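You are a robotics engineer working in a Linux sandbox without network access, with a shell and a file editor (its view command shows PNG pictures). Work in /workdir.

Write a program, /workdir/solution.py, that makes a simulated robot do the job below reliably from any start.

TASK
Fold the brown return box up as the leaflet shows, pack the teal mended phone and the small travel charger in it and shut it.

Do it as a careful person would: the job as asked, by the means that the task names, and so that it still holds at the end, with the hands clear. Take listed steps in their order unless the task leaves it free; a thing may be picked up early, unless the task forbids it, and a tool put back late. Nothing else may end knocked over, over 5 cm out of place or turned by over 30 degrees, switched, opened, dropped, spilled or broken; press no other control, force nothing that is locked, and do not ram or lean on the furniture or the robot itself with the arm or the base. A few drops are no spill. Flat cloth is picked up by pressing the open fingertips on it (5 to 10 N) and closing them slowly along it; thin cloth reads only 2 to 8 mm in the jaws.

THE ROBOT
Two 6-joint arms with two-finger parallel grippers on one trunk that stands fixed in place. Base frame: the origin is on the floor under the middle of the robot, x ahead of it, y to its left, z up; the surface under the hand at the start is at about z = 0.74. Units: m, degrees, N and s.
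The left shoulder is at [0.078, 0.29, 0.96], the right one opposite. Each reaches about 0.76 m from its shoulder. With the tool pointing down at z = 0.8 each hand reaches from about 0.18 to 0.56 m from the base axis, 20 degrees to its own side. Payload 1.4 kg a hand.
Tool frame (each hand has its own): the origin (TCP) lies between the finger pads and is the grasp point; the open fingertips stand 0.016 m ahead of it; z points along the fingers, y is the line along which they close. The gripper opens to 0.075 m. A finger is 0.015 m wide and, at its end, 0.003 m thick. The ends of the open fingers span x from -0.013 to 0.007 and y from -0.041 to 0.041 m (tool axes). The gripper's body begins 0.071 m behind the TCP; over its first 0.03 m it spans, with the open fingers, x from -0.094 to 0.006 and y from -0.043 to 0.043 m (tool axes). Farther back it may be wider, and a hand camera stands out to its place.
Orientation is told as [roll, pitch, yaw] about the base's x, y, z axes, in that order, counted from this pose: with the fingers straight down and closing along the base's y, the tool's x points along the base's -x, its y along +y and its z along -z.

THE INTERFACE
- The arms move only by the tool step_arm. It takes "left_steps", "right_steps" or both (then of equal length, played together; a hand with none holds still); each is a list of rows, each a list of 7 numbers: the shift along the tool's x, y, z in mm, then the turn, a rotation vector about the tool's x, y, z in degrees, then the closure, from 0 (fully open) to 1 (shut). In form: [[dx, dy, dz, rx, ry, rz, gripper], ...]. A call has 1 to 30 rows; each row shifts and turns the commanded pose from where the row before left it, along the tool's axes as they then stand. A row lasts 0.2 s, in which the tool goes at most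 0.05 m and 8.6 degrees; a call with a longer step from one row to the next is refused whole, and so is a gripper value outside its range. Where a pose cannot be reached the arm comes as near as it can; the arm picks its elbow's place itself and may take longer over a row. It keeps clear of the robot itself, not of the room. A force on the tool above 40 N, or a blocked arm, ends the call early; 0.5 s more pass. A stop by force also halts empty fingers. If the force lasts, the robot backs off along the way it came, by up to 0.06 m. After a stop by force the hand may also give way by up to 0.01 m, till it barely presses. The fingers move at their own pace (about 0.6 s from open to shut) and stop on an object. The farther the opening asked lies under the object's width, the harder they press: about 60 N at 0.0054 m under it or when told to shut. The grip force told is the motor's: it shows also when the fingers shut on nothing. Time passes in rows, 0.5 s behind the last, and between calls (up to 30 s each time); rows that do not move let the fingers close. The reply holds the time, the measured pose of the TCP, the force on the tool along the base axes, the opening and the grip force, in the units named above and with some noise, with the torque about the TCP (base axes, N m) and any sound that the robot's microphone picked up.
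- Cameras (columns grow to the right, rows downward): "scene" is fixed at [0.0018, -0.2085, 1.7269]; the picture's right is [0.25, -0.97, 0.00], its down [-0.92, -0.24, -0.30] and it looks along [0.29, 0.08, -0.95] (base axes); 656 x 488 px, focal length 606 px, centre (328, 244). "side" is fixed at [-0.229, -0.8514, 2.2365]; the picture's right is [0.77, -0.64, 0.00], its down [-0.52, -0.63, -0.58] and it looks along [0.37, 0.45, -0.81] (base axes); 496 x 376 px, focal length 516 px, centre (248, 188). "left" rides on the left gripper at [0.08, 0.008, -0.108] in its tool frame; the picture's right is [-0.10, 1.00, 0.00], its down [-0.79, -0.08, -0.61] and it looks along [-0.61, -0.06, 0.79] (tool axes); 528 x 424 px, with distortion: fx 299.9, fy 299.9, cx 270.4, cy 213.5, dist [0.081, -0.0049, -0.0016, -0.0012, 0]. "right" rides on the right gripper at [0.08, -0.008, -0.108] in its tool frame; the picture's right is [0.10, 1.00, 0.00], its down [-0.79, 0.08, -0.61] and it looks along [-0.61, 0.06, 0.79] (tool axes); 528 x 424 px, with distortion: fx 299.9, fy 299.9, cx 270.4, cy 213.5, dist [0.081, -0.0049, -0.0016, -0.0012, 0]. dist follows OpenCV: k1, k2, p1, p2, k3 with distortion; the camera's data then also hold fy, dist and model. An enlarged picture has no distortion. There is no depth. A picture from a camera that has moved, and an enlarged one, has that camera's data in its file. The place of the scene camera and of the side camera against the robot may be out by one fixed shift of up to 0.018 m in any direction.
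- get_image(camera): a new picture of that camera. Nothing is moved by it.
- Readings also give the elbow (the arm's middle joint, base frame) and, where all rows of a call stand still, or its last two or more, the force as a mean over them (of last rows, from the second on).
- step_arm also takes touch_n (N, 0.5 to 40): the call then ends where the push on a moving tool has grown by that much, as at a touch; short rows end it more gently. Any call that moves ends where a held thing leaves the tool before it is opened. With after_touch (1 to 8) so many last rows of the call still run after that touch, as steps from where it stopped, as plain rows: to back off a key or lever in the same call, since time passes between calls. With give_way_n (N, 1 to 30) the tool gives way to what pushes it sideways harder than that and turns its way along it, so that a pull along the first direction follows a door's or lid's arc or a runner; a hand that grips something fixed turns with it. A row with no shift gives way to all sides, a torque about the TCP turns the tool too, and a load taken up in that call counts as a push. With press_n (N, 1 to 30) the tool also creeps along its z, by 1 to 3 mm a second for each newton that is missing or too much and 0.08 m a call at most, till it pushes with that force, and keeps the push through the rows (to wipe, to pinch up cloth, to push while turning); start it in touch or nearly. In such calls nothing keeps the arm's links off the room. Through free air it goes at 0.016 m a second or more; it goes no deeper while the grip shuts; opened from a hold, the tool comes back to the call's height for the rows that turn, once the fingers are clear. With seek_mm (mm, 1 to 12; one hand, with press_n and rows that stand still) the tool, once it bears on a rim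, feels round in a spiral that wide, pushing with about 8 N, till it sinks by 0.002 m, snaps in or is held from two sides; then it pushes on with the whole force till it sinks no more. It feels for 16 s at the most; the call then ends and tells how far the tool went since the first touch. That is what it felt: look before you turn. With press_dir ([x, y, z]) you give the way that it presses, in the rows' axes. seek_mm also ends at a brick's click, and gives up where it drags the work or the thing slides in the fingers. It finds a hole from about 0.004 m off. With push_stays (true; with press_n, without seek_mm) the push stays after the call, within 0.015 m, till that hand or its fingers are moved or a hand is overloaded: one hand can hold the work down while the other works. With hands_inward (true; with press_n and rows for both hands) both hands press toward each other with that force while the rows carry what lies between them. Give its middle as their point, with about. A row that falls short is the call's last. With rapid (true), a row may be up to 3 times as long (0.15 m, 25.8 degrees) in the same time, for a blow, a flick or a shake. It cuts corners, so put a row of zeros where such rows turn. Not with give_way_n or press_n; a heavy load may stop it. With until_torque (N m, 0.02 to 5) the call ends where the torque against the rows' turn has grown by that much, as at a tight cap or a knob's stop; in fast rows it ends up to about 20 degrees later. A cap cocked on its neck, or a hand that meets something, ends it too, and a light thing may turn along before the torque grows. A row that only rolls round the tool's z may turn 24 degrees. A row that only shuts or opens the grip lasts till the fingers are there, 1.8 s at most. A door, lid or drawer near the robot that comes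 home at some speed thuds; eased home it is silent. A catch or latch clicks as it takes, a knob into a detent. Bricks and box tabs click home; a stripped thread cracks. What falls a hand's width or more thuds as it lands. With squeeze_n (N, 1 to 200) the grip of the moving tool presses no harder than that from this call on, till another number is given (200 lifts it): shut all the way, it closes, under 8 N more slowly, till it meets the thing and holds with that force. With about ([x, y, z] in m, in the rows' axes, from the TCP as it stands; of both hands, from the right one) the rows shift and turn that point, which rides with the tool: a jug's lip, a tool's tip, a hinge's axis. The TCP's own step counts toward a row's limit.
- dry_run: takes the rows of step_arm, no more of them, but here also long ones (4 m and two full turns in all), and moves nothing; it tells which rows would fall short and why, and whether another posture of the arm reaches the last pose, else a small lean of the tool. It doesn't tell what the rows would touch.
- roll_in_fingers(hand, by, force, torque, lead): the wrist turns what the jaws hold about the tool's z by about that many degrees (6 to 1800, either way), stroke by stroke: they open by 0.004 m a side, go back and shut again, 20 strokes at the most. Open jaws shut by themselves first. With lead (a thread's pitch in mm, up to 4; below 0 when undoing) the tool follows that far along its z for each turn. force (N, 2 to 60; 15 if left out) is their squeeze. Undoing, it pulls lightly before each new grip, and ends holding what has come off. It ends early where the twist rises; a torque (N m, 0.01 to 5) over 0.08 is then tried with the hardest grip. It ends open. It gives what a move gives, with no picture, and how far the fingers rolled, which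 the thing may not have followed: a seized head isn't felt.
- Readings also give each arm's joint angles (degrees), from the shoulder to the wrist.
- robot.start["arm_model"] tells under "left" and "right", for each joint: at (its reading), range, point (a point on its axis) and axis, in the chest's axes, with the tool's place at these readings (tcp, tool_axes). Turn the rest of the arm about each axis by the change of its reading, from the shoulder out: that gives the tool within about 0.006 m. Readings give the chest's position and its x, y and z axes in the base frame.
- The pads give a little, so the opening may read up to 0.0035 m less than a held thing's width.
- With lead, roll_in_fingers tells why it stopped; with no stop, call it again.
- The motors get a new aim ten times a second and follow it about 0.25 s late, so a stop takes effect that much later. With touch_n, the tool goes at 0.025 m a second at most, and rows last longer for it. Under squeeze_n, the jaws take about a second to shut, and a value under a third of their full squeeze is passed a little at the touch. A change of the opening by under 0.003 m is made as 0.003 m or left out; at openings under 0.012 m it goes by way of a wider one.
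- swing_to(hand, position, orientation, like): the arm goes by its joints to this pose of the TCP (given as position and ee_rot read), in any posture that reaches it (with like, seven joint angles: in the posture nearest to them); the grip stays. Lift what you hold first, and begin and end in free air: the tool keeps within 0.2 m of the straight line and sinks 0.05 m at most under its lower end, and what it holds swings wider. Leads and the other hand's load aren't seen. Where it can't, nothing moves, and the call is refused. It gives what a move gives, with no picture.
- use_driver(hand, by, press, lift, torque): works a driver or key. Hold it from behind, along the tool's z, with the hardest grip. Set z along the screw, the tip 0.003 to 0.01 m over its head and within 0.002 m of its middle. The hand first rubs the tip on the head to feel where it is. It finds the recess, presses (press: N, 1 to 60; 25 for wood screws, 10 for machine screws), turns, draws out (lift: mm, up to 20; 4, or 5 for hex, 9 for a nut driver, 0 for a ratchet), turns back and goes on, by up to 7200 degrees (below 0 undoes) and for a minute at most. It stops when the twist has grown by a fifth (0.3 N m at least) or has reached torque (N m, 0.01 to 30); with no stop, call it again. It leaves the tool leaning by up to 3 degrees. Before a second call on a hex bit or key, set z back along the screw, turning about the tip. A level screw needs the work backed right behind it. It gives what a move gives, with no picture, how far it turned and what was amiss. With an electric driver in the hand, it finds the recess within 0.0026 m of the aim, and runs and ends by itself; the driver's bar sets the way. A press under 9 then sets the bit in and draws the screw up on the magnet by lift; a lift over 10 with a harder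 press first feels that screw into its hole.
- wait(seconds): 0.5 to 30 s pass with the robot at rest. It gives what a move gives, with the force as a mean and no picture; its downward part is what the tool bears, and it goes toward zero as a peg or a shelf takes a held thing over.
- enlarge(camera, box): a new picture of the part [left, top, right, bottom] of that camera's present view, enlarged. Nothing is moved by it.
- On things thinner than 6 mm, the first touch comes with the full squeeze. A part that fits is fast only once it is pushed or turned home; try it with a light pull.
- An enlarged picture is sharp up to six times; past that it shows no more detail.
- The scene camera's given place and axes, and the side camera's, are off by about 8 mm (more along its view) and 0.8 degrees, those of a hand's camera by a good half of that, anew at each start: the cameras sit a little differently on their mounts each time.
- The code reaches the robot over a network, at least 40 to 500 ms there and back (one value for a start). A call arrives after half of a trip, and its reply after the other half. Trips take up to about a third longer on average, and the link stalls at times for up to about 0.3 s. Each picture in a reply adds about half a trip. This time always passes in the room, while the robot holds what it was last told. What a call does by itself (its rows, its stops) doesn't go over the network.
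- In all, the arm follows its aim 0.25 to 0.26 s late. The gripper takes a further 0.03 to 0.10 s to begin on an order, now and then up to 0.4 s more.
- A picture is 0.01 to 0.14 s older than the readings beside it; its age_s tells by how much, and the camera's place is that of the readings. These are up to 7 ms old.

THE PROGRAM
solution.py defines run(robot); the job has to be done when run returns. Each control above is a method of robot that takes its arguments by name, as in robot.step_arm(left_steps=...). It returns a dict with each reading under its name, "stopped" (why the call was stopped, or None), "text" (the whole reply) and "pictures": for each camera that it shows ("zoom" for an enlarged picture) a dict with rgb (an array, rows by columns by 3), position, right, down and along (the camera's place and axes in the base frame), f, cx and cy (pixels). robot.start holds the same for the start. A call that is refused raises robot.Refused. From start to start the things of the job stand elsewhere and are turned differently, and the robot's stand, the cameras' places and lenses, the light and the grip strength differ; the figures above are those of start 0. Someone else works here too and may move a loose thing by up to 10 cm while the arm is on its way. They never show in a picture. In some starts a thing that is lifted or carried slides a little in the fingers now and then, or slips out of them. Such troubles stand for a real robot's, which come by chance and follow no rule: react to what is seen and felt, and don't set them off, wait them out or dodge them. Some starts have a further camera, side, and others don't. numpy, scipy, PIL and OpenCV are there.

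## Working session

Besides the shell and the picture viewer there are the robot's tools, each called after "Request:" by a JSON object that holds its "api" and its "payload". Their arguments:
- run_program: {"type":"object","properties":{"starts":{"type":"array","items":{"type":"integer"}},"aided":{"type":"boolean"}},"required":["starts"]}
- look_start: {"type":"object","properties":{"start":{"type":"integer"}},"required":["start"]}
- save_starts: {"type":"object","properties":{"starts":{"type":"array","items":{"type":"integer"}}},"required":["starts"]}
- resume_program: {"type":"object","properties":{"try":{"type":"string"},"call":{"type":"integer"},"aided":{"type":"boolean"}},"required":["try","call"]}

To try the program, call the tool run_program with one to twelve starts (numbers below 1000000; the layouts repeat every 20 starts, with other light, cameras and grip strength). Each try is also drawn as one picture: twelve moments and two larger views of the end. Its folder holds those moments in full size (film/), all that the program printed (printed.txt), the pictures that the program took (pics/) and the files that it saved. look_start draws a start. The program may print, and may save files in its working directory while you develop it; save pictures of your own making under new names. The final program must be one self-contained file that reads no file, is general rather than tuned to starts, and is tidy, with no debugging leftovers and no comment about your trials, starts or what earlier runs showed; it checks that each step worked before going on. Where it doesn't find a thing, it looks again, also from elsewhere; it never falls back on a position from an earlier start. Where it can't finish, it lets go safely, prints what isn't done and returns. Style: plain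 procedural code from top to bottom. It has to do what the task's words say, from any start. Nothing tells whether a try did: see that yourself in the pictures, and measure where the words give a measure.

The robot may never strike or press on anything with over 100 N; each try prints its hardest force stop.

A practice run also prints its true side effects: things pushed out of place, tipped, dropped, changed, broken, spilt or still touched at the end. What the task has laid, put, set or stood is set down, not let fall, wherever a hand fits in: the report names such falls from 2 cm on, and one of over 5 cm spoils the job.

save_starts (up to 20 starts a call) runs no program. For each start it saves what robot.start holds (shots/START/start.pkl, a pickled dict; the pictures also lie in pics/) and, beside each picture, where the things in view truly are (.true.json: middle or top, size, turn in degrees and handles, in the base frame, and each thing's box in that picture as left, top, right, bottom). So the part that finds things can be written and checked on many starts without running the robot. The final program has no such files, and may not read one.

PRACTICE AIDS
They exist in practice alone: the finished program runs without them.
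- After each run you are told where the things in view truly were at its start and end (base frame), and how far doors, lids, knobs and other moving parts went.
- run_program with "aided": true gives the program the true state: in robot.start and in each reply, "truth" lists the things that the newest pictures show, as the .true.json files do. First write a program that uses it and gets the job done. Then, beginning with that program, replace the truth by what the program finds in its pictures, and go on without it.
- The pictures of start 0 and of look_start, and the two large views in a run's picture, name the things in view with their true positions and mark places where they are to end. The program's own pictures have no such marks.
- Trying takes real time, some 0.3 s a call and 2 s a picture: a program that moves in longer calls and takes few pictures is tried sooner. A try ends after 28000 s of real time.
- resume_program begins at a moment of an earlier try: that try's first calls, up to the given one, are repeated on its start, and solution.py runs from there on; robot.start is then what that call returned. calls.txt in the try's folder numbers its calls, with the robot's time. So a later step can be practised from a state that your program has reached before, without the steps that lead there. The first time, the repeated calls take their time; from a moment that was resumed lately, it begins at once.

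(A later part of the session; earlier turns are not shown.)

```bash
cd /workdir && cat src/g_lid.py src/i_run.py; sed -n 460,480p src/f_fold.py
```

```text
def tray_lifted(angle):
    """The move that turns the tray up about the back crease."""
    return crease("back") @ frame(ry(angle * DEG)) @ inv(crease("back"))


def take_front(height, lift=0):
    """Take the finished front wall between the right hand's fingers, in a way that lets them lift it by this angle."""
    holds = (S["box"] @ frame(leaning(180, aside, 180), (along, -0.0581, height)) for along in (0, 0.03, -0.03) for aside in (15, 25, 35, 0))
    hold, _ = best_of("right", ([hold, tray_lifted(lift) @ hold] for hold in holds), 10)
    come_to("right", hold, closure(0.026))
    set_grip("right", 1.0, rows=5, squeeze_n=30)
    return hold


def release_front():
    ease_off("right", [tip("right")] * 2)
    set_grip("right", closure(0.022), squeeze_n=200)
    withdraw("right")


def raise_back():
    """Break the back crease by lifting the tray while the back wall is pinned, then swing that wall upright with the lid on it."""
    hold = take_front(0.02, 12)
    H = crease("back")
    out = heading(H[:3, 0])
    expect({"back": 38}, ("back", "lid"))
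    pin("left", spot(22, 75, 1.4), leans_of("left", out, (50, 45)), 22)
    lifts = [tray_lifted(angle) @ hold for angle in np.linspace(0, 25, 12)]
    track("right", lifts, [(UP * min(i, 2), None) for i in range(len(lifts))], most=4)
    peek("broken", "left", "right")  # dev
    ease_off("right", lifts[::-1])
    unpin("left")
    follow("right", lifts[:1] * 3, downward([4] * 3))
    peek("unpinned", "left", "right")  # dev
    angles, radii = np.r_[np.arange(2, 105, 3), 104], np.r_[np.linspace(0.172, 0.14, 20), [0.14] * 16]
    start, *poses = best_of("left", ([touching(R, carry(H, (0.205, 0, 0.001)), -UP)] + arc(H, R, angles, radii)[0]
                                     for R in leans_of("left", out, (52, 45))))
    come_to("left", start, 1.0)
    go("left", poses[0], pace=0.008)
    follow("left", poses[1:], rest=2)
    peek("back up", "left", "right")  # dev
    follow("left", poses[:11:-1])
    go("left", drawn_back(tip("left"), 0.06))
    release_front()
    withdraw("left")


def crease_flat(name, folder, pin_at, along, turns, peak):
    """Rock the box onto its lid, so that a wing or the flap comes down on one hand's fingertips, and fold that flat.
    The other hand pins the lid at a distance from the back crease."""
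    pinner, sense = other(folder), -SIDES[folder]
    H = crease(name, angles={**S["angles"], "back": 0, "lid": 0})
    along *= np.sign(H[:3, 1] @ S["box"][:3, 1])
    out = heading(H[:3, 0])

    def plan(R):
        under = touching(R, carry(H, (0.011, along, -CARD / 2)), -UP)
        return [shifted(drawn_back(under, 0.03), H[:3, 0] * 0.01), under] + panel_way(H, R, 0.0315, peak, 22, along)[0]

    start, under, *_ = best_of(folder, (plan(leaning(out + off, 50, out + off + sense * camera)) for off in turns for camera in (95, 80, 65)), 3)
    come_to(folder, start, 1.0, 0.14, 0.004)
    go(folder, under, pace=0.012, within=0.0015)

    def rocking(R):
        panels = [crease("back") @ frame(ry(-angle * DEG)) for angle in np.linspace(S["angles"]["back"] + 14, 0, 16)]
        return [touching(R, carry(P, (pin_at, 0, CARD / 2)), -P[:3, 2]) for P in panels]

    rock = best_of(pinner, map(rocking, leans_of(pinner, out + 180, (31, 36))), 3)
    come_to(pinner, rock[0], 1.0, 0.14)
    forces = np.r_[np.zeros(len(rock) - 3), np.linspace(1, 20, 8)]
    try:
        press_on(pinner, rock + rock[-1:] * 5, [(-UP * f + H[:3, 0] * min(f, 2), None) for f in forces])
        peek("rocked", folder, pinner)  # dev
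        slid = H[:3, 0] * 0.002 - UP * 0.0015 * (name != "flap")
        expect({}, ("back", "lid"), (name,))
        fold_panel(folder, name, shifted(H, slid), under[:3, :3], 0.0315, peak, along)
        unpin(pinner)
        follow(pinner, rock[-5::-1])
        for hand in (pinner, folder):
            withdraw(hand)
    finally:
        clear_hands()
        rock_back()


def rock_back():
    """The box may stay on its lid: nudge the tray's front down. A box that lies level is not touched."""
    hinge = S["box"] @ frame(p=(0, 0.0616, 0))
    way = [carry(hinge @ frame(rx(-tilt * DEG)), (0, -0.126, 0.016)) for tilt in np.linspace(58, 24, 9)]
    way += [way[-1] - S["box"][:3, 1] * out for out in (0.008, 0.016, 0.024, 0.032)]
    hand = "right" if S["box"][1, 3] < 0.05 or abs(yaw_of(S["box"])) < 45 * DEG else "left"
    home = heading(ARM_FOOT[hand] - way[-1])
    poses = best_of(hand, ([frame(leaning(home, tilt, home), point) for point in way] for tilt in (0, 10, 20, 30)))
    come_to(hand, poses[0], 1.0, 0.16, 0.004)
    peek("rock1", hand)  # dev
    follow(hand, poses[1:], rest=1)
    peek("rock2", hand)  # dev
    withdraw(hand)


def on_corner(back, lid, lean, width, depth):
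    """The left hand's pose astride the lid's front corner, with its rear fingertip this far down the lid's outer face."""
    P = placed("lid", angles={"back": back, "lid": lid})
    rear = heading(S["box"][:3, 1])
    R = leaning(rear, lean, rear + 90) @ ry(-np.interp(lean, (-30, 50), (22, 10)) * DEG)
    return frame(R, carry(P, (0.01, 0.215 - depth, -CARD / 2 - 0.0005)) - R[:, 1] * np.sign(R[:, 1] @ S["box"][:3, 1]) * width / 2)


def lid_way(keys, counts):
    """Each key holds the back wall's and the lid's crease angles, the hand's lean, its opening and depth (mm), and its push."""
    rows = np.vstack([keys[:1]] + [np.linspace(a, b, n + 1)[1:] for a, b, n in zip(keys, keys[1:], counts)])
    return ([on_corner(*row[:3], *row[3:5] / 1000) for row in rows], [(in_section(row[5:]), None) for row in rows],
            [closure(row[3] / 1000) for row in rows])


def lid_station():
    return station(-6 - yaw_of(S["edge"]) / DEG, 0.35, 0.05, np.clip(S["edge"][1, 3] - 0.11, 0.07, 0.215))


def lead_lid(keys, counts, extra):
    poses, pushes, grips = lid_way(keys, counts)
    return track("left", poses[1:], pushes[1:], grips=grips[1:], most=4, extra=extra)


def shut_lid():
    """Stand the lid upright, span it and its flap with the fingers so that the flap is bent well in, and swing it down like that."""
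    upright, low = (89, 15, 45, 36, 21, -1.5, -2), (84, 70, -1, 45, 50, 0, -3)
    take_front(0.026)
    poses, pushes, grips = lid_way([(30, 3, 52, 50, 12, 0, 0), (42, 5, 52, 50, 12, 0, 0), (70, 8, 52, 49, 12, -1.3, 0.5),
                                    (84, 10, 52, 47, 12, -2, -0.5), upright], (3, 7, 4, 3))
    come_to("left", drawn_back(poses[0], 0.03), closure(0.05), 0.16)
    expect({"back": 88, "lid": 92, "flap": 86}, ("back", "lid"))
    extra = track("left", poses, pushes, grips=grips, most=3)
    release_front()
    extra = lead_lid([upright, (88, 22, 45, 55, 50, -1.5, -3), (86, 26, 41, 45, 50, -0.5, -4), (84, 49, 20, 45, 50, 0, -3), low],
                     (9, 6, 6, 6), extra)
    for width in (45, 40, 35):
        tucked = (85, 84, -15, width, 50, 0, -3)
        extra = lead_lid([low, (84, 74, -5, width, 50, 0, -3), tucked], (3, 6), extra)
        print("z", round((tip("left") - S["left"]["goal"])[2, 3] * 1000), end=" ")  # dev
        if (tip("left") - S["left"]["goal"])[2, 3] < 0.006:
            break
        extra = lead_lid([tucked, low], (6,), np.zeros(6))
    else:
        raise GiveUp("the flap does not go in")
    lead_lid([tucked, (87, 85, -5, 52, 48, -0.5, -4), (89, 88, 12, 52, 46, -0.5, -6), (90, 90, 15, 52, 44, -1, -10),
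              (90, 90, 15, 52, 44, -1, -14)], (3, 3, 3, 3), extra)
    T = tip("left")
    ease_off("left", [shifted(T, UP * z) for z in (0.001, 0.001, 0.002, 0.003)])
    go("left", shifted(T, UP * 0.03), pace=0.006)
    peek("let go", "left")  # dev
    withdraw("left")


# ---------------------------------------------------------------- the job

def bent(name, least):
    return lambda: S["angles"][name] >= least


def inner_side():
    """The side that lies on the board while the blank lies along its left edge."""
    return "right" if yaw_of(S["box"]) < 0 else "left"


def is_by_edge(goal):
    off = inv(goal) @ S["box"]
    return abs(off[0, 3]) < 0.017 and abs(off[1, 3]) < 0.03 and abs(yaw_of(off)) < 10 * DEG


def lay_by_edge():
    goal = side_station(inner_side())
    move = slide_box if max(S["angles"][side + " side"] for side in SIDES) > 45 else drag_by_slot
    until("lay the blank by the board's edge", lambda: is_by_edge(goal), lambda: move(goal))


def first_side():
    if S["angles"][inner_side() + " side"] < 20:
        lay_by_edge()
    raise_inner_side(inner_side())


def second_side():
    side = other(inner_side())
    if S["angles"][side + " side"] < 20 and carry(inv(S["edge"]), crease(side + " side")[:3, 3])[1] < -0.015:
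        lay_by_edge()
    if S["angles"][side + " side"] > 20 and S["box"][1, 3] > 0.21:
        bring_box(shifted(S["box"], S["edge"][:3, 1] * (0.18 - S["box"][1, 3])), 0.02, 10)
    raise_outer_side(side)


def front_station():
    return station(0, 0.385, 0.05, max(0.072, S["edge"][1, 3] - 0.17))


def in_the_way():
    """The loose things that lie where the right hand has to come under the box's front."""
    places = {name: carry(inv(front_station()), S[name][:3, 3]) for name in SIZES if name in S}
    return [name for name, (u, v, _) in places.items() if u < 0.06 and v > -0.26]


def make_room():
    locate_things()
    for name in in_the_way():
        shift_thing(name)


def ears():
    bring_box(front_station(), 0.02, 8)
    fold_ears()


def front():
    make_room()
    bring_box(front_station(), 0.015, 5)
    fold_front()


def back():
    bring_box(station(0, 0.345, 0.045, max(0.175, S["edge"][1, 3] - 0.09)), 0.015, 6)
    raise_back()


def flap():
    bring_box(station(0, 0.345, 0.045, max(0.18, S["edge"][1, 3] - 0.09)), 0.02, 10)
    crease_flat("flap", "left", 0.102, 0, (0, -12, -24), 116)


def wing(side):
    """The lid points toward the robot; where it juts over the board's near edge, the hands work nearer to the tray."""
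    beyond = min(0.195, 0.56 - S["near"])
    bring_box(station(90 - yaw_of(S["edge"]) / DEG, 0.48, beyond, np.clip(S["edge"][1, 3] - 0.14, 0.13, 0.17)), 0.014, 5)
    nearer = np.clip(S["near"] + 0.185 - 0.4 - carry(inv(S["edge"]), S["box"][:3, 3])[0], 0, 0.018)
    crease_flat(side + " wing", other(side), 0.114 - nearer, 0.006 - nearer, (0, -4 * SIDES[side]), 168)


def unpacked():
    return [name for name in SIZES if not is_packed(name)]


def pack_next():
    bring_box(lid_station(), 0.02, 8)
    locate_things()
    if unpacked():
        pack(unpacked()[0])
        locate_things()


def lid():
    bring_box(lid_station(), 0.02, 8)
    shut_lid()


STEPS = [
    ("make room for the box", lambda: "charger" in S and not in_the_way(), make_room),
    ("raise the first side", lambda: S["angles"][inner_side() + " side"] > 60, first_side),
    ("raise the second side", lambda: S["angles"][other(inner_side()) + " side"] > 66, second_side),
    ("fold in the ears", lambda: not open_ears(), ears),
    ("fold the front wall", bent("front", 84), front),
    ("press home the tabs", lambda: "front" in S["caught"], press_front_again),
    ("raise the back wall", lambda: S["angles"]["back"] + min(S["angles"]["lid"] / 2, 10) > 29, back),
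    ("fold the lid's flap", bent("flap", 39), flap),
    ("fold the left wing", bent("left wing", 78), lambda: wing("left")),
    ("fold the right wing", bent("right wing", 78), lambda: wing("right")),
    ("pack the phone", lambda: is_packed("phone"), pack_next),
    ("pack the charger", lambda: not unpacked(), pack_next),
    ("shut the lid", lambda: S["angles"]["back"] + S["angles"]["lid"] > 173, lid)]


def run(robot):
    robot = Counted(robot)  # dev
    begin(robot)
    steps = list(STEPS)
    try:
        get_bearings()
        setup()  # dev
        while steps:
            S["trace"] = S.get("traces", {}).get(steps[0][0])  # dev
            until(*steps[0])
            steps.pop(0)
        print("The box is folded, packed and shut.")
    except (GiveUp, Unfinished, robot.Refused) as trouble:
        clear_hands()
        print(f"Stopped: {trouble}. Not done: {', '.join(what for what, _, _ in steps)}.")
    lock_front()
```

```bash
cd /workdir && cat src/d_move.py src/c_box.py
```

```text
# ---------------------------------------------------------------- ways of touching

def finger_corners(depth):
    """Corners of the shut fingers, from their end back to this depth (m)."""
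    return np.vstack([corners((-6 - 0.9 * d, 6), (-2.3 - 0.18 * d, 2.3 + 0.18 * d), (-d,)) for d in (0, depth * 1000)])


def touching(R, point, way, depth=0.0):
    """The pose in which the shut fingers, coming along this way, just reach the plane through the point."""
    return frame(R, point - way * ((finger_corners(depth) @ R.T @ way).max() - 0.0007))


def drawn_back(T, distance):
    return T @ frame(p=(0, 0, -distance))


def least_slack(hand, poses):
    return min(slack(hand, T) for T in poses)


def is_clear(hand, poses):
    """Whether the arm can take these poses without meeting the robot's body or the other arm."""
    keys = [poses[i] for i in np.unique(np.linspace(0, len(poses) - 1, 14).astype(int))]
    way = list(np.linspace(S[hand]["aim"], joints_in_range(hand, above(keys[0], 0.16)), 7)) + [joints_for(hand, T) for T in keys]
    rows = [rows_between(hand, a, b, 1, S[hand]["grip"])[0] for a, b in zip(way, way[1:])]
    text = S["robot"].dry_run(**{hand + "_steps": rows})["text"]
    if max(short_rows(text), default=0) > 6: print("[" + re.findall(r"fall short.*?: (.*?);", text)[0][-14:] + "]", end=" ")  # dev
    return max(short_rows(text), default=0) <= 6


def first_clear(hand, plans, enough, least):
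    """The first of these lists of poses that keeps the joints well off their ends, else the one that comes nearest."""
    rated = sorted(((min(least_slack(hand, poses), enough), poses) for poses in plans), key=lambda pair: -pair[0])
    return next((poses for margin, poses in rated if margin > least and is_clear(hand, poses)), None)


def best_of(hand, plans, enough=6):
    poses = first_clear(hand, plans, enough, -1)
    if poses is None:
        raise GiveUp(f"the {hand} hand cannot reach its work")
    return poses


def travel(hand, *stations, grip=None):
    """Go through free air; the wrist turns joint by joint, so that it stays within its range."""
    poses, last = [], tip(hand)
    for T in stations:
        a, b = joints_in_range(hand, last), joints_in_range(hand, T)
        n = int(max(np.abs(b - a).max() / (7 * DEG), norm(T[:3, 3] - last[:3, 3]) / 0.035)) + 1
        for t in np.arange(1, n + 1) / n:
            P = true_tip(hand, a + t * (b - a))
            poses.append(shifted(P, UP * max(0, last[2, 3] + t * (T[2, 3] - last[2, 3]) - P[2, 3])))
        last = T
    follow(hand, poses, grip=grip)


def above(T, height):
    return shifted(T, UP * max(0, BOARD_Z + height - T[2, 3]))


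def come_to(hand, T, grip, height=0.09, within=0.0015):
    """Rise, cross over and come down on T."""
    go(hand, above(tip(hand), height))
    travel(hand, above(T, height), grip=grip)
    go(hand, T, pace=0.02, within=within)


def withdraw(hand, grip=None):
    go(hand, above(tip(hand), 0.16))
    travel(hand, park(hand), grip=grip)
    swing(hand, park(hand))


def pin(hand, point, leans, force=18, brace=(0, 0, 0)):
    """Hold the card down at this point with the shut fingers, braced against a sideways push that is to come."""
    poses = best_of(hand, ([shifted(touching(R, point, -UP), UP * z) for z in (0.008, 0, 0.07)] for R in leans))
    come_to(hand, poses[0], 1.0, 0.07, 0.002)
    forces = np.r_[0, 0, 0, np.linspace(2, force, 6)]
    way = [between(poses[0], poses[1], min(1, (i + 1) / 3)) for i in range(len(forces))]
    press_on(hand, way, [(np.multiply(brace, f / force) - UP * f, None) for f in forces])


def unpin(hand, away=UP * 0.02):
    T = tip(hand)
    ease_off(hand, [shifted(T, UP * z) for z in (0.001, 0.001, 0.002, 0.003)])
    go(hand, shifted(T, away), pace=0.01)


def turn_by_force(hand, poses, pushes, more, most, drift=lambda: np.zeros(3), hinge=None):
    """Turn a panel with pushes that grow till the crease yields; the path waits for the fingertip.
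    Each push is a force and its point; drift tells how far the card has crept. A fingertip that strays from the hinge
    bears toward it. Returns by how much the pushes were raised."""
    points = np.array([point for _, point in pushes])
    own, reached = carry(inv(poses[0]), points[0]), -1
    while more <= most:
        crept = drift()
        i = np.linalg.norm(points + crept - carry(tip(hand), own), axis=1).argmin()
        if S.get("trace") in HANDS: print(i, round(more, 1), end=" "); trace(hand, poses[i])  # dev
        if S.get("trace") == "polar": polar(hand, S["H"], f"{i} {more:.1f} " + str(np.int32(np.round(((tip(hand) - poses[i])[:3, 3] - crept) @ S["H"][:3, :3] * 1000))) + str(np.int32(np.round(crept @ S["H"][:3, :2] * 1000))))  # dev
        if i == len(poses) - 1:
            print("f", round(more, 1), end=" ")  # dev
            return more
        more, reached = more + 0.7 * (i <= reached), max(i, reached)
        ahead = np.minimum([i + 1, i + 2], len(poses) - 1)
        T = shifted(poses[ahead[1]], crept)
        bearing = np.zeros(3)
        if hinge is not None:
            planned, now = (carry(inv(hinge), point) * (1, 0, 1) for point in (points[i], carry(tip(hand), own) - crept))
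            bearing = -hinge[:3, :3] @ unit(now) * np.clip(400 * (norm(now) - norm(planned) - 0.001), 0, 2.5)
        follow(hand, [between(tip(hand), T, 0.5), T],
               [(force + unit(force) * more + bearing, point + crept) for force, point in (pushes[k] for k in ahead)])
    raise GiveUp("a crease does not yield")


def arc(H, R, angles, radii, along=0.0, depth=0.0):
    """Poses of the shut fingers against a panel's outer face as it turns about the crease H, and the face's normals."""
    poses, normals = [], []
    for angle, radius in zip(angles, np.broadcast_to(radii, len(angles))):
        P = H @ frame(ry(-angle * DEG))
        poses.append(touching(R, carry(P, (radius, along, -CARD / 2)), P[:3, 2], depth))
        normals.append(P[:3, 2])
    return poses, normals


def panel_way(H, R, length, peak, righting, along=0.0, rest=41):
    """Poses and pushes that turn a panel of this length from its rest up to the peak. The hand begins with the axes R and
    rights itself as the panel rises, so that the panel's edge rides on the fingers for as long as it can. Once the tips take
    over, they also bear down, so as not to slide off the edge."""
    poses, pushes = [], []
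    for angle in np.linspace(rest - 8, peak, int((peak - rest + 8) / 5)):
        turn = np.clip(angle - 30, 0, righting)
        radius = length * np.interp(angle - righting, (35, 90), (0.56, 0.62))
        (T,), _ = arc(H, rot(-H[:3, 1] * turn * DEG) @ R, [angle], radius, along, length - radius)
        torque = np.interp(angle, (rest - 8, 1.6 * rest, 150), (0.01, 0.095, 0.11))
        ahead = np.interp(angle, (max(righting + 45, 85), max(righting + 60, 105), 140, 170), (5, 18, 18, 0))
        poses.append(T)
        pushes.append((H[:3, :3] @ ry(-(angle + ahead) * DEG) @ UP * torque / np.interp(angle - turn, (45, 60), (length, radius)), T[:3, 3]))
    return poses, pushes


def fold_panel(hand, name, H, R, length, peak, along=0.0):
    """Fold a panel whose edge lies on this hand's shut fingers, while the other hand pins the card beside it.
    A first stroke breaks the crease; the second goes far past the mark, since the card springs back."""
    pinned = tip(other(hand))
    S["H"] = H  # dev

    def drift():
        return H[:3, 0] * ((tip(other(hand)) - pinned)[:3, 3] @ H[:3, 0])

    if S["angles"][name] < 33:
        first = carry(inv(H), tip(hand)[:3, 3])[0]
        angles = np.arange(8, 66, 5)
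        poses, normals = arc(H, R, angles, np.interp(angles, (8, 50), (first, length - 0.012)), along)
        pushes = [(3.5 * unit(n - H[:3, 0] * np.interp(a, (20, 60), (0.3, 0))), T[:3, 3]) for a, n, T in zip(angles, normals, poses)]
        turn_by_force(hand, poses, pushes, 0, 10, drift)
        peek("broken", hand)  # dev
        ease_off(hand, line(tip(hand), drawn_back(tip(hand), 0.04), 0.006))
        low = [touching(R, carry(H, (length + out, along, z)) + drift(), -UP) for out, z in ((0.03, 0.02), (0.012, 0.003), (-0.008, 0.002))]
        go(hand, shifted(tip(hand), H[:3, 0] * 0.02), *low[:2], pace=0.012)
        go(hand, low[2], pace=0.006)
    for righting in (58, 50, 42, 28, 14, 0):
        poses, pushes = panel_way(H, R, length, peak, righting, along, np.clip(S["angles"][name], 41, 80))
        if least_slack(hand, poses) > 3 and is_clear(hand, [shifted(T, -H[:3, 0] * 0.02) for T in poses]):
            break
    go(hand, shifted(poses[0], drift()), pace=0.01, within=0.003)
    print("r", righting, end=" ")  # dev
    expect({name: 0.53 * peak}, (name,))
    turn_by_force(hand, poses, pushes, 0, 9.2, drift, H)
    print("c", round(drift() @ H[:3, 0] * 1000), end=" ")  # dev
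    peek("peak", hand)  # dev
    T = frame(poses[-1][:3, :3], carry(H, (0, along, length + 0.008)) + drift())
    ease_off(hand, line(tip(hand), T, 0.004))
    go(hand, shifted(T, UP * 0.02 + H[:3, 0] * 0.03), pace=0.01)


def leans_of(hand, way, tilts):
    """Tool axes that lean toward this heading with the fingers closing that way, or turned a little from it."""
    return [leaning(way + off, tilt, way + off + (90 if hand == "left" else -90))
            for tilt in tilts for off in (0, -15, 15, -28)]


def opening(hand):
    """How far a hand has to open to come free: card that is not locked yet springs after the fingers."""
    width = S[hand]["width"]
    if width < 0.001:
        return 0.0
    return width + 0.014 if "front" in S["caught"] and S[hand]["grip"] == 1 else max(width + 0.014, 0.055)


def clear_hands():
    """Take the load off both hands, let go of the box and park them; the hand that pins it goes last."""
    busy = [hand for hand in HANDS if S[hand]["astray"] or norm((tip(hand) - park(hand))[:3, 3]) > 0.03]
    busy.sort(key=lambda hand: norm(S[hand]["load"]))
    letting_go = (lambda hand: ease_off(hand, [tip(hand)] * 2),
                  lambda hand: set_grip(hand, closure(opening(hand)), squeeze_n=200),
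                  lambda hand: go(hand, drawn_back(tip(hand), 0.075), pace=0.012),
                  lambda hand: go(hand, shifted(above(tip(hand), 0.12), (max(0, 0.03 - camera_room(tip(hand))), 0, 0)), pace=0.015))
    parking = (withdraw, lambda hand: swing(hand, park(hand)))
    for hand, step in [*itertools.product(busy, letting_go), *itertools.product(busy, parking)]:
        try:
            step(hand)
        except (GiveUp, S["robot"].Refused):
            continue


def expect(angles, *groups):
    """Note the angles that a step should leave behind, and which creases have to be searched for afterwards."""
    S["angles"].update(angles)
    S["touched"] += groups or [(name,) for name in angles]


def look_at_box(states, margin):
    X = np.vstack([slab_corners(panel_moves(state)).reshape(-1, 3) for state in states])
    return read_card(look_closely(np.vstack([X + d for d in corners((-margin, margin), (-margin, margin), (0,))])))


def overlooking(hand, point):
    """A pose from which the hand camera looks down on this point."""
    way = heading(point - ARM_FOOT[hand])
    views = [viewpoint(hand, point, leaning(way + 180, tilt, way + 180), 0.34) for tilt in (0, 10, 20, 30, 40)]
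    return max(views, key=lambda T: min(slack(hand, T), 8))


def look_from_above(state, hand):
    T = overlooking(hand, slab_corners(panel_moves(state)).mean((0, 1)))
    travel(hand, T, grip=0.0)
    follow(hand, [T] * 2)
    picture = read_card(look(hand))
    withdraw(hand)
    return picture


def observe(before):
    """Find the box as the last step should have left it, or as it was before; look farther and from elsewhere if need be."""
    guesses, helpers = [box_state(), before], []
    for margin, hand in ((25, None), (150, None), (25, "left"), (150, None), (25, "right")):
        picture = look_at_box(guesses, margin)
        if hand and (helpers or outline_match(picture, guesses[0])[0] < 0.9 or outline_match(picture, guesses[0])[1] < 0.7):
            helpers = [look_from_above(guesses[0], hand)]
        turns = range(-24, 25, 3) if margin < 100 else range(-90, 91, 5)
        pictures = [picture] + helpers * (margin < 100)
        states = [fit_state(pictures, shift_roughly(picture, guess, turns), S["touched"]) for guess in guesses]
        state = max(states, key=lambda state: agreement(pictures, state) + 40 * (state is states[0]))
        match, seen = outline_match(picture, state)
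        report(pictures, state, match, seen)  # dev
        if margin < 100 and match > (0.8 if hand == "right" else 0.87) and (seen > 0.7 or helpers):
            S["box"] = lying(state["x"] / 1000, state["y"] / 1000, state["yaw"] * DEG)
            S["angles"], S["touched"] = {name: state[name] for name in CREASES}, []
            return
        guesses = [{**guess, "x": state["x"], "y": state["y"], "yaw": state["yaw"]} for guess in [state] + guesses[:1]]
        if margin > 100:
            S["touched"] += [(name,) for name in CREASES if S["angles"][name] > 0 and name not in S["caught"] and (name,) not in S["touched"]]
    raise Unfinished("the box is not to be made out")


def until(what, done, step, tries=5):
    """Do a step and look at the outcome, again where it has not worked."""
    for _ in range(tries):
        if done():
            return
        before = box_state()
        S["before"] = before  # dev
        try:
            step()
        except (GiveUp, S["robot"].Refused) as trouble:
            print(f"Could not {what} this time: {trouble}")
            clear_hands()
        S["what"] = "".join(what.split()[-2:])  # dev
        observe(before)
        ckpt(str(S["robot"].n))  # dev
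    if not done():
        raise Unfinished(f"could not {what}")


# ---------------------------------------------------------------- the folding box

# Each panel's parent, the middle of its crease (mm) and the way in which it lies from there.
CREASES = {"front": ("base", (0, -61.6), (0, -1)), "top": ("front", (0, -100.7), (0, -1)), "inner": ("top", (0, -107.7), (0, -1)),
           "back": ("base", (0, 61.6), (0, 1)), "lid": ("back", (0, 100.5), (0, 1)), "flap": ("lid", (0, 213.6), (0, 1))}
SIDES = {"left": -1, "right": 1}
for side, s in SIDES.items():
    CREASES[side + " side"] = ("base", (s * 81.5, 0), (s, 0))
    CREASES[side + " front ear"] = (side + " side", (s * 101.9, -58.1), (0, -1))
    CREASES[side + " back ear"] = (side + " side", (s * 101.9, 58.1), (0, 1))
    CREASES[side + " wing"] = ("lid", (s * 77, 160), (s, 0))


def other(side):
    return "left" if side == "right" else "right"


def flat_crease(name):
    _, middle, way = CREASES[name]
    return frame(rz(np.arctan2(way[1], way[0])), (middle[0] / 1000, middle[1] / 1000, 0))


def placed(name, box=None, angles=None):
    """The move that takes a panel from the flat blank's axes to where it is in the room."""
    box, angles = S["box"] if box is None else box, S["angles"] if angles is None else angles
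    if name == "base":
        return box
    return crease(name, box, angles) @ frame(ry(-angles[name] * DEG)) @ inv(flat_crease(name))


def crease(name, box=None, angles=None):
    """A crease's frame: x where its panel would lie unfolded, y along it, z toward the inside of the box."""
    return placed(CREASES[name][0], box, angles) @ flat_crease(name)


def spot(u, v, z=0.0):
    return carry(S["box"], np.array([u, v, z]) / 1000)


def heading(v):
    return np.arctan2(v[1], v[0]) / DEG
```

```bash
cd /workdir && cat src/a_core.py
```

```text
"""Fold the return box as the leaflet shows, pack the phone and the charger in it, and shut it."""
import itertools
import re

import cv2
import numpy as np
from scipy.optimize import least_squares
from scipy.spatial.transform import Rotation

HANDS = ("left", "right")
DEG = np.pi / 180
UP = np.array([0.0, 0.0, 1.0])
BOARD_Z = 0.746          # the top of the work board; the calibration ties both arms to this plane
CARD = 0.0028            # thickness of the card

S = {}                   # all that the program has learnt so far


class GiveUp(Exception):
    """One try at a step has failed."""


class Unfinished(Exception):
    """The job cannot be finished."""


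# ---------------------------------------------------------------- poses

def rx(a):
    c, s = np.cos(a), np.sin(a)
    return np.array([[1, 0, 0], [0, c, -s], [0, s, c]])


def ry(a):
    c, s = np.cos(a), np.sin(a)
    return np.array([[c, 0, s], [0, 1, 0], [-s, 0, c]])


def rz(a):
    c, s = np.cos(a), np.sin(a)
    return np.array([[c, -s, 0], [s, c, 0], [0, 0, 1]])


def rot(v):
    return cv2.Rodrigues(np.asarray(v, float))[0]


def rotvec(R):
    return Rotation.from_matrix(R).as_rotvec()


def frame(R=np.eye(3), p=(0, 0, 0)):
    T = np.eye(4)
    T[:3, :3] = R
    T[:3, 3] = p
    return T


def inv(T):
    return frame(T[:3, :3].T, -T[:3, :3].T @ T[:3, 3])


def nudge(x):
    return frame(rot(x[3:]), x[:3])


def carry(T, X):
    return np.asarray(X) @ T[:3, :3].T + T[:3, 3]


def shifted(T, d):
    return frame(T[:3, :3], T[:3, 3] + d)


def unit(v):
    return np.asarray(v, float) / np.linalg.norm(v)


def norm(v):
    return float(np.linalg.norm(v))


def yaw_of(T):
    return np.arctan2(T[1, 0], T[0, 0])


def between(A, B, t):
    return frame(A[:3, :3] @ rot(t * rotvec(A[:3, :3].T @ B[:3, :3])), A[:3, 3] + t * (B[:3, 3] - A[:3, 3]))


def tool(fingers, camera_side):
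    """Tool axes with the fingers along one direction and the hand camera toward another."""
    z = unit(fingers)
    x = unit(np.asarray(camera_side, float) - z * (z @ camera_side))
    return np.stack([x, np.cross(z, x), z], 1)


def toward(heading):
    return np.array([np.cos(heading * DEG), np.sin(heading * DEG), 0.0])


def leaning(heading, tilt, camera_heading):
    """Tool axes of a hand whose top leans toward one heading and whose camera stands toward another (degrees)."""
    return rot(np.cross(UP, toward(heading)) * tilt * DEG) @ tool(-UP, toward(camera_heading))


# ---------------------------------------------------------------- the arms

ARM_FOOT = {"left": np.array([0.06, 0.3, 0.96]), "right": np.array([0.06, -0.3, 0.96])}
SHOULDER, UPPER_ARM, FOREARM, FOREARM_BEND, WRIST = 0.02, 0.264, 0.2522, 13.76 * DEG, 0.074
TCP = np.array([0.044, 0, 0.1663])                       # from the wrist's middle, tool axes
TIP = frame(p=(0, 0, 0.016))                             # the fingertips, from the TCP
POINT_DOWN = np.diag([-1.0, 1.0, -1.0])
LOWEST = np.array([-120, -30, 22, -86, -84, -115]) * DEG
HIGHEST = np.array([120, 110, 165, 86, 84, 115]) * DEG
STIFFNESS = np.array([80, 80, 80, 10, 10, 10.0])         # N m / rad
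FRICTION = np.array([0.31, 0.3, 0.5, 0.51, 0.58, 0.6]) * DEG             # how far a joint trails its aim,
FRICTION_BY_LOAD = np.array([0, 0.083, 0.043, 0.32, 0.75, 0]) * DEG      # and how much farther for each N m of weight
WEIGHTS = np.array([14.7, 9.8, 4.9, 8.8])                # N, at the elbow, the wrist's two joints and the hand
BACKLASH = np.array([0.18, 0.07, 0.05, 0.0, 0.07, 0.1]) * DEG


def links(hand, q):
    """Shoulder, elbow, the wrist's two joints and the TCP's pose at the joint angles q."""
    A = rz(q[0])
    shoulder = ARM_FOOT[hand] + A[:, 0] * SHOULDER
    elbow = shoulder + A @ ry(q[1])[:, 2] * UPPER_ARM
    pitch = elbow + A @ ry(q[1] + q[2] - FOREARM_BEND)[:, 2] * FOREARM
    B = A @ ry(q[1] + q[2] + q[3])
    wrist = pitch + B[:, 2] * WRIST
    R = B @ rx(q[4]) @ rz(q[5])
    return shoulder, elbow, pitch, wrist, frame(R, wrist + R @ TCP)


def forward(hand, q):
    return links(hand, q)[4]


def inverse(hand, T):
    W = T[:3, 3] - T[:3, :3] @ TCP - ARM_FOOT[hand]
    turn = np.arctan2(W[1], W[0])
    W, R = rz(-turn) @ W, rz(-turn) @ T[:3, :3]
    pitch = np.arctan2(R[0, 2], R[2, 2]) % (2 * np.pi)
    M = ry(-pitch) @ R
    x, z = W[0] - SHOULDER - WRIST * np.sin(pitch), W[2] - WRIST * np.cos(pitch)
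    bend = np.arccos(np.clip((x * x + z * z - UPPER_ARM ** 2 - FOREARM ** 2) / (2 * UPPER_ARM * FOREARM), -1, 1))
    lift = np.arctan2(x, z) - np.arctan2(FOREARM * np.sin(bend), UPPER_ARM + FOREARM * np.cos(bend))
    bend += FOREARM_BEND
    return np.array([turn, lift, bend, pitch - lift - bend, np.arctan2(-M[1, 2], M[2, 2]), np.arctan2(-M[0, 1], M[0, 0])])


def foot_error(hand, fix):
    foot = frame(p=ARM_FOOT[hand])
    return foot @ nudge(fix[6:12]) @ inv(foot)


def true_tip(hand, q, side=0.0, fix=None):
    """Where the fingertips truly are at these motor angles; side tells where each joint sits in its play."""
    fix = S[hand]["fix"] if fix is None else fix
    return foot_error(hand, fix) @ forward(hand, q + fix[:6] - BACKLASH * side) @ TIP


def joints_for(hand, T):
    fix = S[hand]["fix"]
    return inverse(hand, inv(foot_error(hand, fix)) @ T @ inv(TIP)) - fix[:6]


def joints_in_range(hand, T):
    """Joint angles for this pose; where the arm is too short or the wrist too bent, the hand tilts about its fingertips."""
    q = joints_for(hand, T)
    axis = rz(q[0])[:, 1]
    for tilt in np.arange(0.5, 40, 0.5):
        if q[2] > LOWEST[2] - DEG and q[3] < HIGHEST[3] + DEG:
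            break
        q = joints_for(hand, frame(rot(-axis * tilt * DEG) @ T[:3, :3], T[:3, 3]))
    return np.clip(q, LOWEST - DEG, HIGHEST + DEG)


def camera_room(T):
    """How far the hand camera stays from the robot's shelf at this pose."""
    x, _, z = carry(T, (0.08, 0, -0.124))
    return max(x - 0.19, z - 0.9)


def joint_slack(hand, T):
    """How far, in degrees, the nearest joint stays from its end at this pose."""
    q = joints_for(hand, T)
    return min((q - LOWEST).min(), (HIGHEST - q).min()) / DEG


def slack(hand, T):
    """The joints' slack, or less where the camera has little room; 2 mm of that count as a degree."""
    return min(joint_slack(hand, T), camera_room(T) / 0.002)


def play_side(hand):
    return np.tanh((S[hand]["aim"] - S[hand]["q"]) / (0.2 * DEG))


def tip(hand):
    return true_tip(hand, S[hand]["q"], play_side(hand))


def give(hand, q, force, point=None):
    """How far the soft joints give when the hand pushes with this force at this point (the fingertips if None)."""
    T = true_tip(hand, q)
    own = np.zeros(3) if point is None else carry(inv(T), point)
    return np.array([carry(true_tip(hand, q + e * 1e-5), own) - carry(T, own) for e in np.eye(6)]) @ force / 1e-5 / STIFFNESS


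def friction(hand, q):
    def energy(q):
        _, elbow, pitch, wrist, T = links(hand, q)
        return WEIGHTS @ (elbow[2], pitch[2], wrist[2], carry(T, (-0.04, 0, -0.1))[2])

    return FRICTION + FRICTION_BY_LOAD * np.abs(np.array([energy(q + e * 1e-4) for e in np.eye(6)]) - energy(q)) / 1e-4


def read_pose(reply, hand):
    R = Rotation.from_euler("xyz", reply[hand + "_ee_rot"], degrees=True).as_matrix() @ POINT_DOWN
    return frame(R, reply[hand + "_position"])


def note(reply):
    S["reply"] = reply
    S["clicks"] += "".join(re.findall(r"heard:.*", reply["text"])).count("click")
    for hand in HANDS:
        S[hand]["q"] = inverse(hand, read_pose(reply, hand))
        S[hand]["width"] = reply[hand + "_width"]


def swing(hand, T):
    """A free move to an absolute pose, after which the arm's aim is known exactly."""
    q = joints_for(hand, T)
    pose = forward(hand, q)
    angles = Rotation.from_matrix(pose[:3, :3] @ POINT_DOWN).as_euler("xyz", degrees=True)
    note(S["robot"].swing_to(hand=hand, position=pose[:3, 3].tolist(), orientation=angles.tolist()))
    S[hand].update(aim=q, goal=T, astray=False, load=np.zeros(6))


def rows_between(hand, a, b, parts, grip):
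    poses = [forward(hand, q) for q in np.linspace(a, b, parts + 1)]
    steps = [inv(A) @ B for A, B in zip(poses, poses[1:])]
    return [[*(D[:3, 3] * 1000).tolist(), *(rotvec(D[:3, :3]) / DEG).tolist(), float(grip)] for D in steps]


def short_rows(text):
    """The numbers of the rows that a reply names as out of reach."""
    return [int(n) for rows in re.findall(r"(?:fall short|as far as the arm can): row ([\d, ]+)", text) for n in rows.split(",")]


def send(aims, grips=None, **options):
    """Play lists of joint aims, one row each, or more where a row would be too long.
    Any stop ends the try, except where card slides out from between fingers that are not shut."""
    count = max(len(a) for a in aims.values())
    done = 0
    while done < count:
        rows, owner = {hand: [] for hand in aims}, []
        for i in range(done, count):
            ends = {hand: np.clip(a[min(i, len(a) - 1)], LOWEST - DEG, HIGHEST + DEG) for hand, a in aims.items()}
            steps = [inv(forward(hand, S[hand]["aim"])) @ forward(hand, q) for hand, q in ends.items()]
            parts = int(max(max(norm(D[:3, 3]) / 0.045, norm(rotvec(D[:3, :3])) / (7.8 * DEG)) for D in steps)) + 1
            if owner and len(owner) + parts > 30:
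                break
            for hand, q in ends.items():
                if grips and hand in grips:
                    S[hand]["grip"] = grips[hand][min(i, len(grips[hand]) - 1)]
                rows[hand] += rows_between(hand, S[hand]["aim"], q, parts, S[hand]["grip"])
                S[hand]["aim"] = q
            owner += [i] * parts
        was = {h: S[h]["q"] for h in HANDS}  # dev
        reply = S["robot"].step_arm(**{hand + "_steps": r for hand, r in rows.items()}, **options)
        note(reply)
        log(aims, was)  # dev
        done = owner[-1] + 1
        if reply["stopped"]:
            print("STOP", where(), reply["stopped"][11:70])  # dev
            others = {hand: [S[hand]["aim"]] * 3 for hand in HANDS if hand not in aims and S[hand]["load"].any()}
            for hand in HANDS:
                S[hand].update(aim=S[hand]["q"], astray=True)
            if "left the tool" not in reply["stopped"] or any(S[hand]["grip"] == 1 and f"({hand}" in reply["stopped"] for hand in aims):
                for hand in HANDS:
                    S[hand]["load"] = np.zeros(6)
                raise GiveUp(reply["stopped"])
            if others:
                send(others)
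            done = owner[min(int(re.search(r"row (\d+)", reply["stopped"])[1]), len(owner)) - 1]
        elif short_rows(reply["text"]):
            print("SHORT", where(), [l[:5] + re.sub("the arm would|short by| degrees", "", l[58:]) for l in reply["text"].splitlines() if "reach" in l])  # dev
            for hand in aims:
                S[hand].update(aim=S[hand]["q"] + S[hand]["load"], astray=True)
            if max(map(float, re.findall(r"short by ([\d.]+) m", reply["text"])), default=1) > 0.012:
                raise GiveUp("a hand could not get to its place")


def aims_along(hand, poses, pushes=None, leeway=0.046):
    """Joint aims that lead the soft, rubbing joints through these poses; pushes lists a force and its point for each.
    A push is cut down where the aim would lie so far off that the arm counts as blocked."""
    arm = S[hand]
    side = np.clip((arm["aim"] - arm["q"] - arm["load"]) / friction(hand, arm["q"]), -1, 1)
    last, aims = arm["q"], []
    for i, T in enumerate(poses):
        q = joints_in_range(hand, T)
        force, point = pushes[i] if pushes else (np.zeros(3), None)
        load = give(hand, q, force, point)
        side = np.clip(side + (q - last) / (0.12 * DEG), -1, 1)
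        lead = (friction(hand, q) + BACKLASH) * side
        while norm((forward(hand, q + lead + load) - forward(hand, q))[:3, 3]) > min(leeway + 0.0046 * norm(force), 0.124):
            force, load = 0.97 * force, 0.97 * load
        aims.append(q + lead + load)
        arm["load"] = load
        last = q
    arm["goal"] = poses[-1]
    return aims


def downward(forces):
    return [(-UP * force, None) for force in forces]


def line(A, B, pace=0.02):
    turn = norm(rotvec(A[:3, :3].T @ B[:3, :3]))
    n = int(max(norm(B[:3, 3] - A[:3, 3]) / pace, turn / (7 * DEG))) + 1
    return [between(A, B, (i + 1) / n) for i in range(n)]


def route(hand, stations, pace=0.02):
    poses, last = [], tip(hand)
    for T in stations:
        poses += line(last, T, pace)
        last = T
    return poses


def follow(hand, poses, pushes=None, grip=None, rest=0, leeway=0.046):
    aims = aims_along(hand, poses, pushes, leeway)
    send({hand: aims + aims[-1:] * rest}, None if grip is None else {hand: np.atleast_1d(grip)})


def press_on(hand, poses, pushes):
    """Build up a strong push; a stretched arm that then counts as blocked pushes less."""
    try:
        follow(hand, poses, pushes, rest=2, leeway=0.07)
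    except GiveUp:
        follow(hand, poses[-6:], pushes[-6:], rest=2)


def track(hand, poses, pushes, piece=3, most=7.0, grips=None, behind=1.0, extra=np.zeros(6)):
    """Follow a path against a load: after every few rows, what the joints lag behind is added to their aims, and returned.
    Where the fingertips are farther behind than is allowed, the path waits for them."""
    arm = S[hand]
    aims = aims_along(hand, poses, pushes)
    limit = np.abs([give(hand, arm["q"], most * e) for e in np.eye(3)]).max(0) + 0.5 * DEG
    for i in range(0, len(poses), piece):
        part = aims[i:i + piece]
        T = poses[i + len(part) - 1]
        for gain in (0.7, 1, 1, 1, 1):
            send({hand: [a + extra for a in part]}, None if grips is None else {hand: grips[i:i + piece][-len(part):]})
            extra = np.clip(extra + gain * (joints_in_range(hand, T) + BACKLASH * play_side(hand) - arm["q"]), -limit, limit)
            if S.get("trace") == "polar" and "H" in S: polar(hand, S["H"], str(np.int32(np.round((tip(hand) - T)[:3, 3] @ S["H"][:3, :3] * 1000))))  # dev
            elif S.get("trace") in HANDS: trace(hand, T)  # dev
            if norm((T - tip(hand))[:3, 3]) < behind:
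                break
            part = part[-1:]
    arm["load"] = arm["load"] + extra
    return extra


def ease_off(hand, poses):
    """Follow these poses while the push that the hand has built up fades away."""
    load = S[hand]["load"]
    aims = aims_along(hand, poses)
    send({hand: [a + load * share for a, share in zip(aims, np.linspace(1, 0, len(aims) + 1)[1:])]})


def settle(hand, T=None, within=0.0012):
    """Correct the aim until the fingertips rest at T."""
    arm = S[hand]
    T = arm["goal"] = arm["goal"] if T is None else T
    for allowed in (0.035, 0.018, 0.012):
        off = (tip(hand) - T)[:3, 3]
        if norm(off) < within:
            return True
        if norm(np.r_[off[:2], max(off[2], 0.4 * off[2])]) > allowed:
            peek("blocked", hand); print("off", where(), (tip(hand) - T)[:3, 3] * 1000, arm["q"] / DEG, (arm["aim"] - arm["q"]) / DEG, (joints_for(hand, T) - arm["q"]) / DEG, allowed)  # dev
            raise GiveUp(f"something is in the way of the {hand} hand")
        error = joints_in_range(hand, T) + BACKLASH * play_side(hand) - arm["q"]
        lead = (arm["aim"] - arm["q"] - arm["load"]) * np.sign(error)
        lead = np.sign(error) * np.maximum(lead, 0.75 * friction(hand, arm["q"]))
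        off = np.abs(error) > np.array([0.06, 0.07, 0.08, 0.15, 0.15, 0.5]) * DEG
        rest = 0.5 * (arm["aim"] - arm["q"] - arm["load"])
        send({hand: [arm["q"] + arm["load"] + np.where(off, lead + error, rest)]})
    return norm(tip(hand)[:3, 3] - T[:3, 3]) < within


def go(hand, *stations, pace=0.03, grip=None, within=None):
    follow(hand, route(hand, stations, pace), grip=grip, rest=3 if within else 0)
    if within:
        settle(hand, within=within)


def closure(width):
    return float(np.clip(1 - width / 0.075, 0, 1))


def set_grip(hand, closure, rows=3, **options):
    send({hand: [S[hand]["aim"]] * rows}, {hand: [closure]}, **options)


def begin(robot):
    S.clear()
    S.update(robot=robot, clicks=0, scene_fix=np.zeros(6), calibrated=False, missed=np.zeros(2))
    S.update(spells=[], scene_views=[], errors=np.zeros(42), angles=dict.fromkeys(CREASES, 0.0), touched=[], caught=set())
    for hand in HANDS:
        S[hand] = dict(fix=FIX_GUESS.copy(), grip=0.0, load=np.zeros(6), astray=True, views=[], apexes=[])
    note(robot.start)
    for hand in HANDS:
        S[hand]["aim"] = S[hand]["q"]
        S[hand]["mount"] = inv(read_pose(robot.start, hand) @ TIP) @ camera_frame(robot.start["pictures"][hand])
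```

```bash
cd /workdir && ls runs/172_start73 | head -150; cat runs/172_start73/printed.txt | cut -c1-220 | sed -n 1,80p
```

```text
calls.txt
ck.txt
ck_103.pkl
ck_1045.pkl
ck_168.pkl
ck_193.pkl
ck_298.pkl
ck_42.pkl
ck_475.pkl
ck_585.pkl
ck_60.pkl
ck_698.pkl
ck_815.pkl
ck_929.pkl
ck_cal.pkl
ck_squeezed.pkl
film
film.png
log.pkl
p_0042_0_thebox.pkl
p_0042_0_thebox.png
p_0060_0_board_sedge.pkl
p_0060_0_board_sedge.png
p_0103_0_firstside.pkl
p_0103_0_firstside.png
p_0168_0_secondside.pkl
p_0168_0_secondside.png
p_0193_0_thebox.pkl
p_0193_0_thebox.png
p_0298_0_theears.pkl
p_0298_0_theears.png
p_0475_0_frontwall.pkl
p_0475_0_frontwall.png
p_0585_0_thetabs.pkl
p_0585_0_thetabs.png
p_0698_0_thetabs.pkl
p_0698_0_thetabs.png
p_0815_0_thetabs.pkl
p_0815_0_thetabs.png
p_0929_0_thetabs.pkl
p_0929_0_thetabs.png
p_1005_press_on.pkl
p_1005_press_on.png
p_1011_snag0.pkl
p_1011_snag0.png
p_1015_snag1.pkl
p_1015_snag1.png
p_1023_press_on.pkl
p_1023_press_on.png
p_1032_snag0.pkl
p_1032_snag0.png
p_1036_snag1.pkl
p_1036_snag1.png
p_1045_0_thetabs.pkl
p_1045_0_thetabs.png
p_380_press_on.pkl
p_380_press_on.png
p_386_snag0.pkl
p_386_snag0.png
p_390_snag1.pkl
p_390_snag1.png
p_398_press_on.pkl
p_398_press_on.png
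p_407_snag0.pkl
p_407_snag0.png
p_411_snag1.pkl
p_411_snag1.png
p_419_press_on.pkl
p_419_press_on.png
p_428_snag0.pkl
p_428_snag0.png
p_432_snag1.pkl
p_432_snag1.png
p_439_press_on.pkl
p_439_press_on.png
p_448_snag0.pkl
p_448_snag0.png
p_452_snag1.pkl
p_452_snag1.png
p_460_press_on.pkl
p_460_press_on.png
p_462_snag0.pkl
p_462_snag0.png
p_466_snag1.pkl
p_466_snag1.png
p_487_press_on.pkl
p_487_press_on.png
p_496_snag0.pkl
p_496_snag0.png
p_500_snag1.pkl
p_500_snag1.png
p_507_press_on.pkl
p_507_press_on.png
p_509_snag0.pkl
p_509_snag0.png
p_513_snag1.pkl
p_513_snag1.png
p_521_press_on.pkl
p_521_press_on.png
p_530_snag0.pkl
p_530_snag0.png
p_534_snag1.pkl
p_534_snag1.png
p_542_press_on.pkl
p_542_press_on.png
p_551_snag0.pkl
p_551_snag0.png
p_555_snag1.pkl
p_555_snag1.png
p_563_press_on.pkl
p_563_press_on.png
p_572_snag0.pkl
p_572_snag0.png
p_576_snag1.pkl
p_576_snag1.png
p_600_press_on.pkl
p_600_press_on.png
p_609_snag0.pkl
p_609_snag0.png
p_613_snag1.pkl
p_613_snag1.png
p_621_press_on.pkl
p_621_press_on.png
p_630_snag0.pkl
p_630_snag0.png
p_634_snag1.pkl
p_634_snag1.png
p_642_press_on.pkl
p_642_press_on.png
p_651_snag0.pkl
p_651_snag0.png
p_655_snag1.pkl
p_655_snag1.png
p_663_press_on.pkl
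p_663_press_on.png
p_664_snag0.pkl
p_664_snag0.png
p_668_snag1.pkl
p_668_snag1.png
p_676_press_on.pkl
p_676_press_on.png
p_685_snag0.pkl
p_685_snag0.png
p_689_snag1.pkl
p_689_snag1.png
p_713_press_on.pkl
p_713_press_on.png
p_722_snag0.pkl
p_722_snag0.png
p_726_snag1.pkl
cal [(7, 6), (7, 6)] edge 0.189 2 0.25
42 thebox 468,88,120
60 board' 426,121,91
103 firsts 428,127,93 Lside 74
f 2.8 r 58 f 4.9 c 0 168 second m100/75 429,126,91 Rside 80(82)
193 thebox 384,120,4 ERR [-0.8  1.6 -0. ]
298 theear 385,122,4 LfrE 82 LbkE 93(94) RfrE 82 RbkE 94(94)
f 1.1 f 1.1 p 5 p 8 p 8 p 8 p 1 475 frontw 374,139,6 fr 90 top 89 inner 91 Lside 88(89) LfrE 90(90) Rside 88(89) RfrE 90
p 8 p 1 p 8 p 8 p 8 585 thetab 371,142,6 TILT 1
p 8 p 8 p 8 p 0 p 8 698 thetab 370,140,6
p 8 p 8 p 8 p 7 p 8 815 thetab 360,142,6 TILT 1
p 8 p 8 p 8 p 1 p 8 929 thetab 357,137,6 TILT 1
p 8 p 8 p 8 p 5 p 8 1045 thetab 350,140,6
Stopped: could not press home the tabs. Not done: press home the tabs, raise the back wall, fold the lid's flap, fold the left wing, fold the right wing, pack the phone, pack the charger, shut the lid.
```

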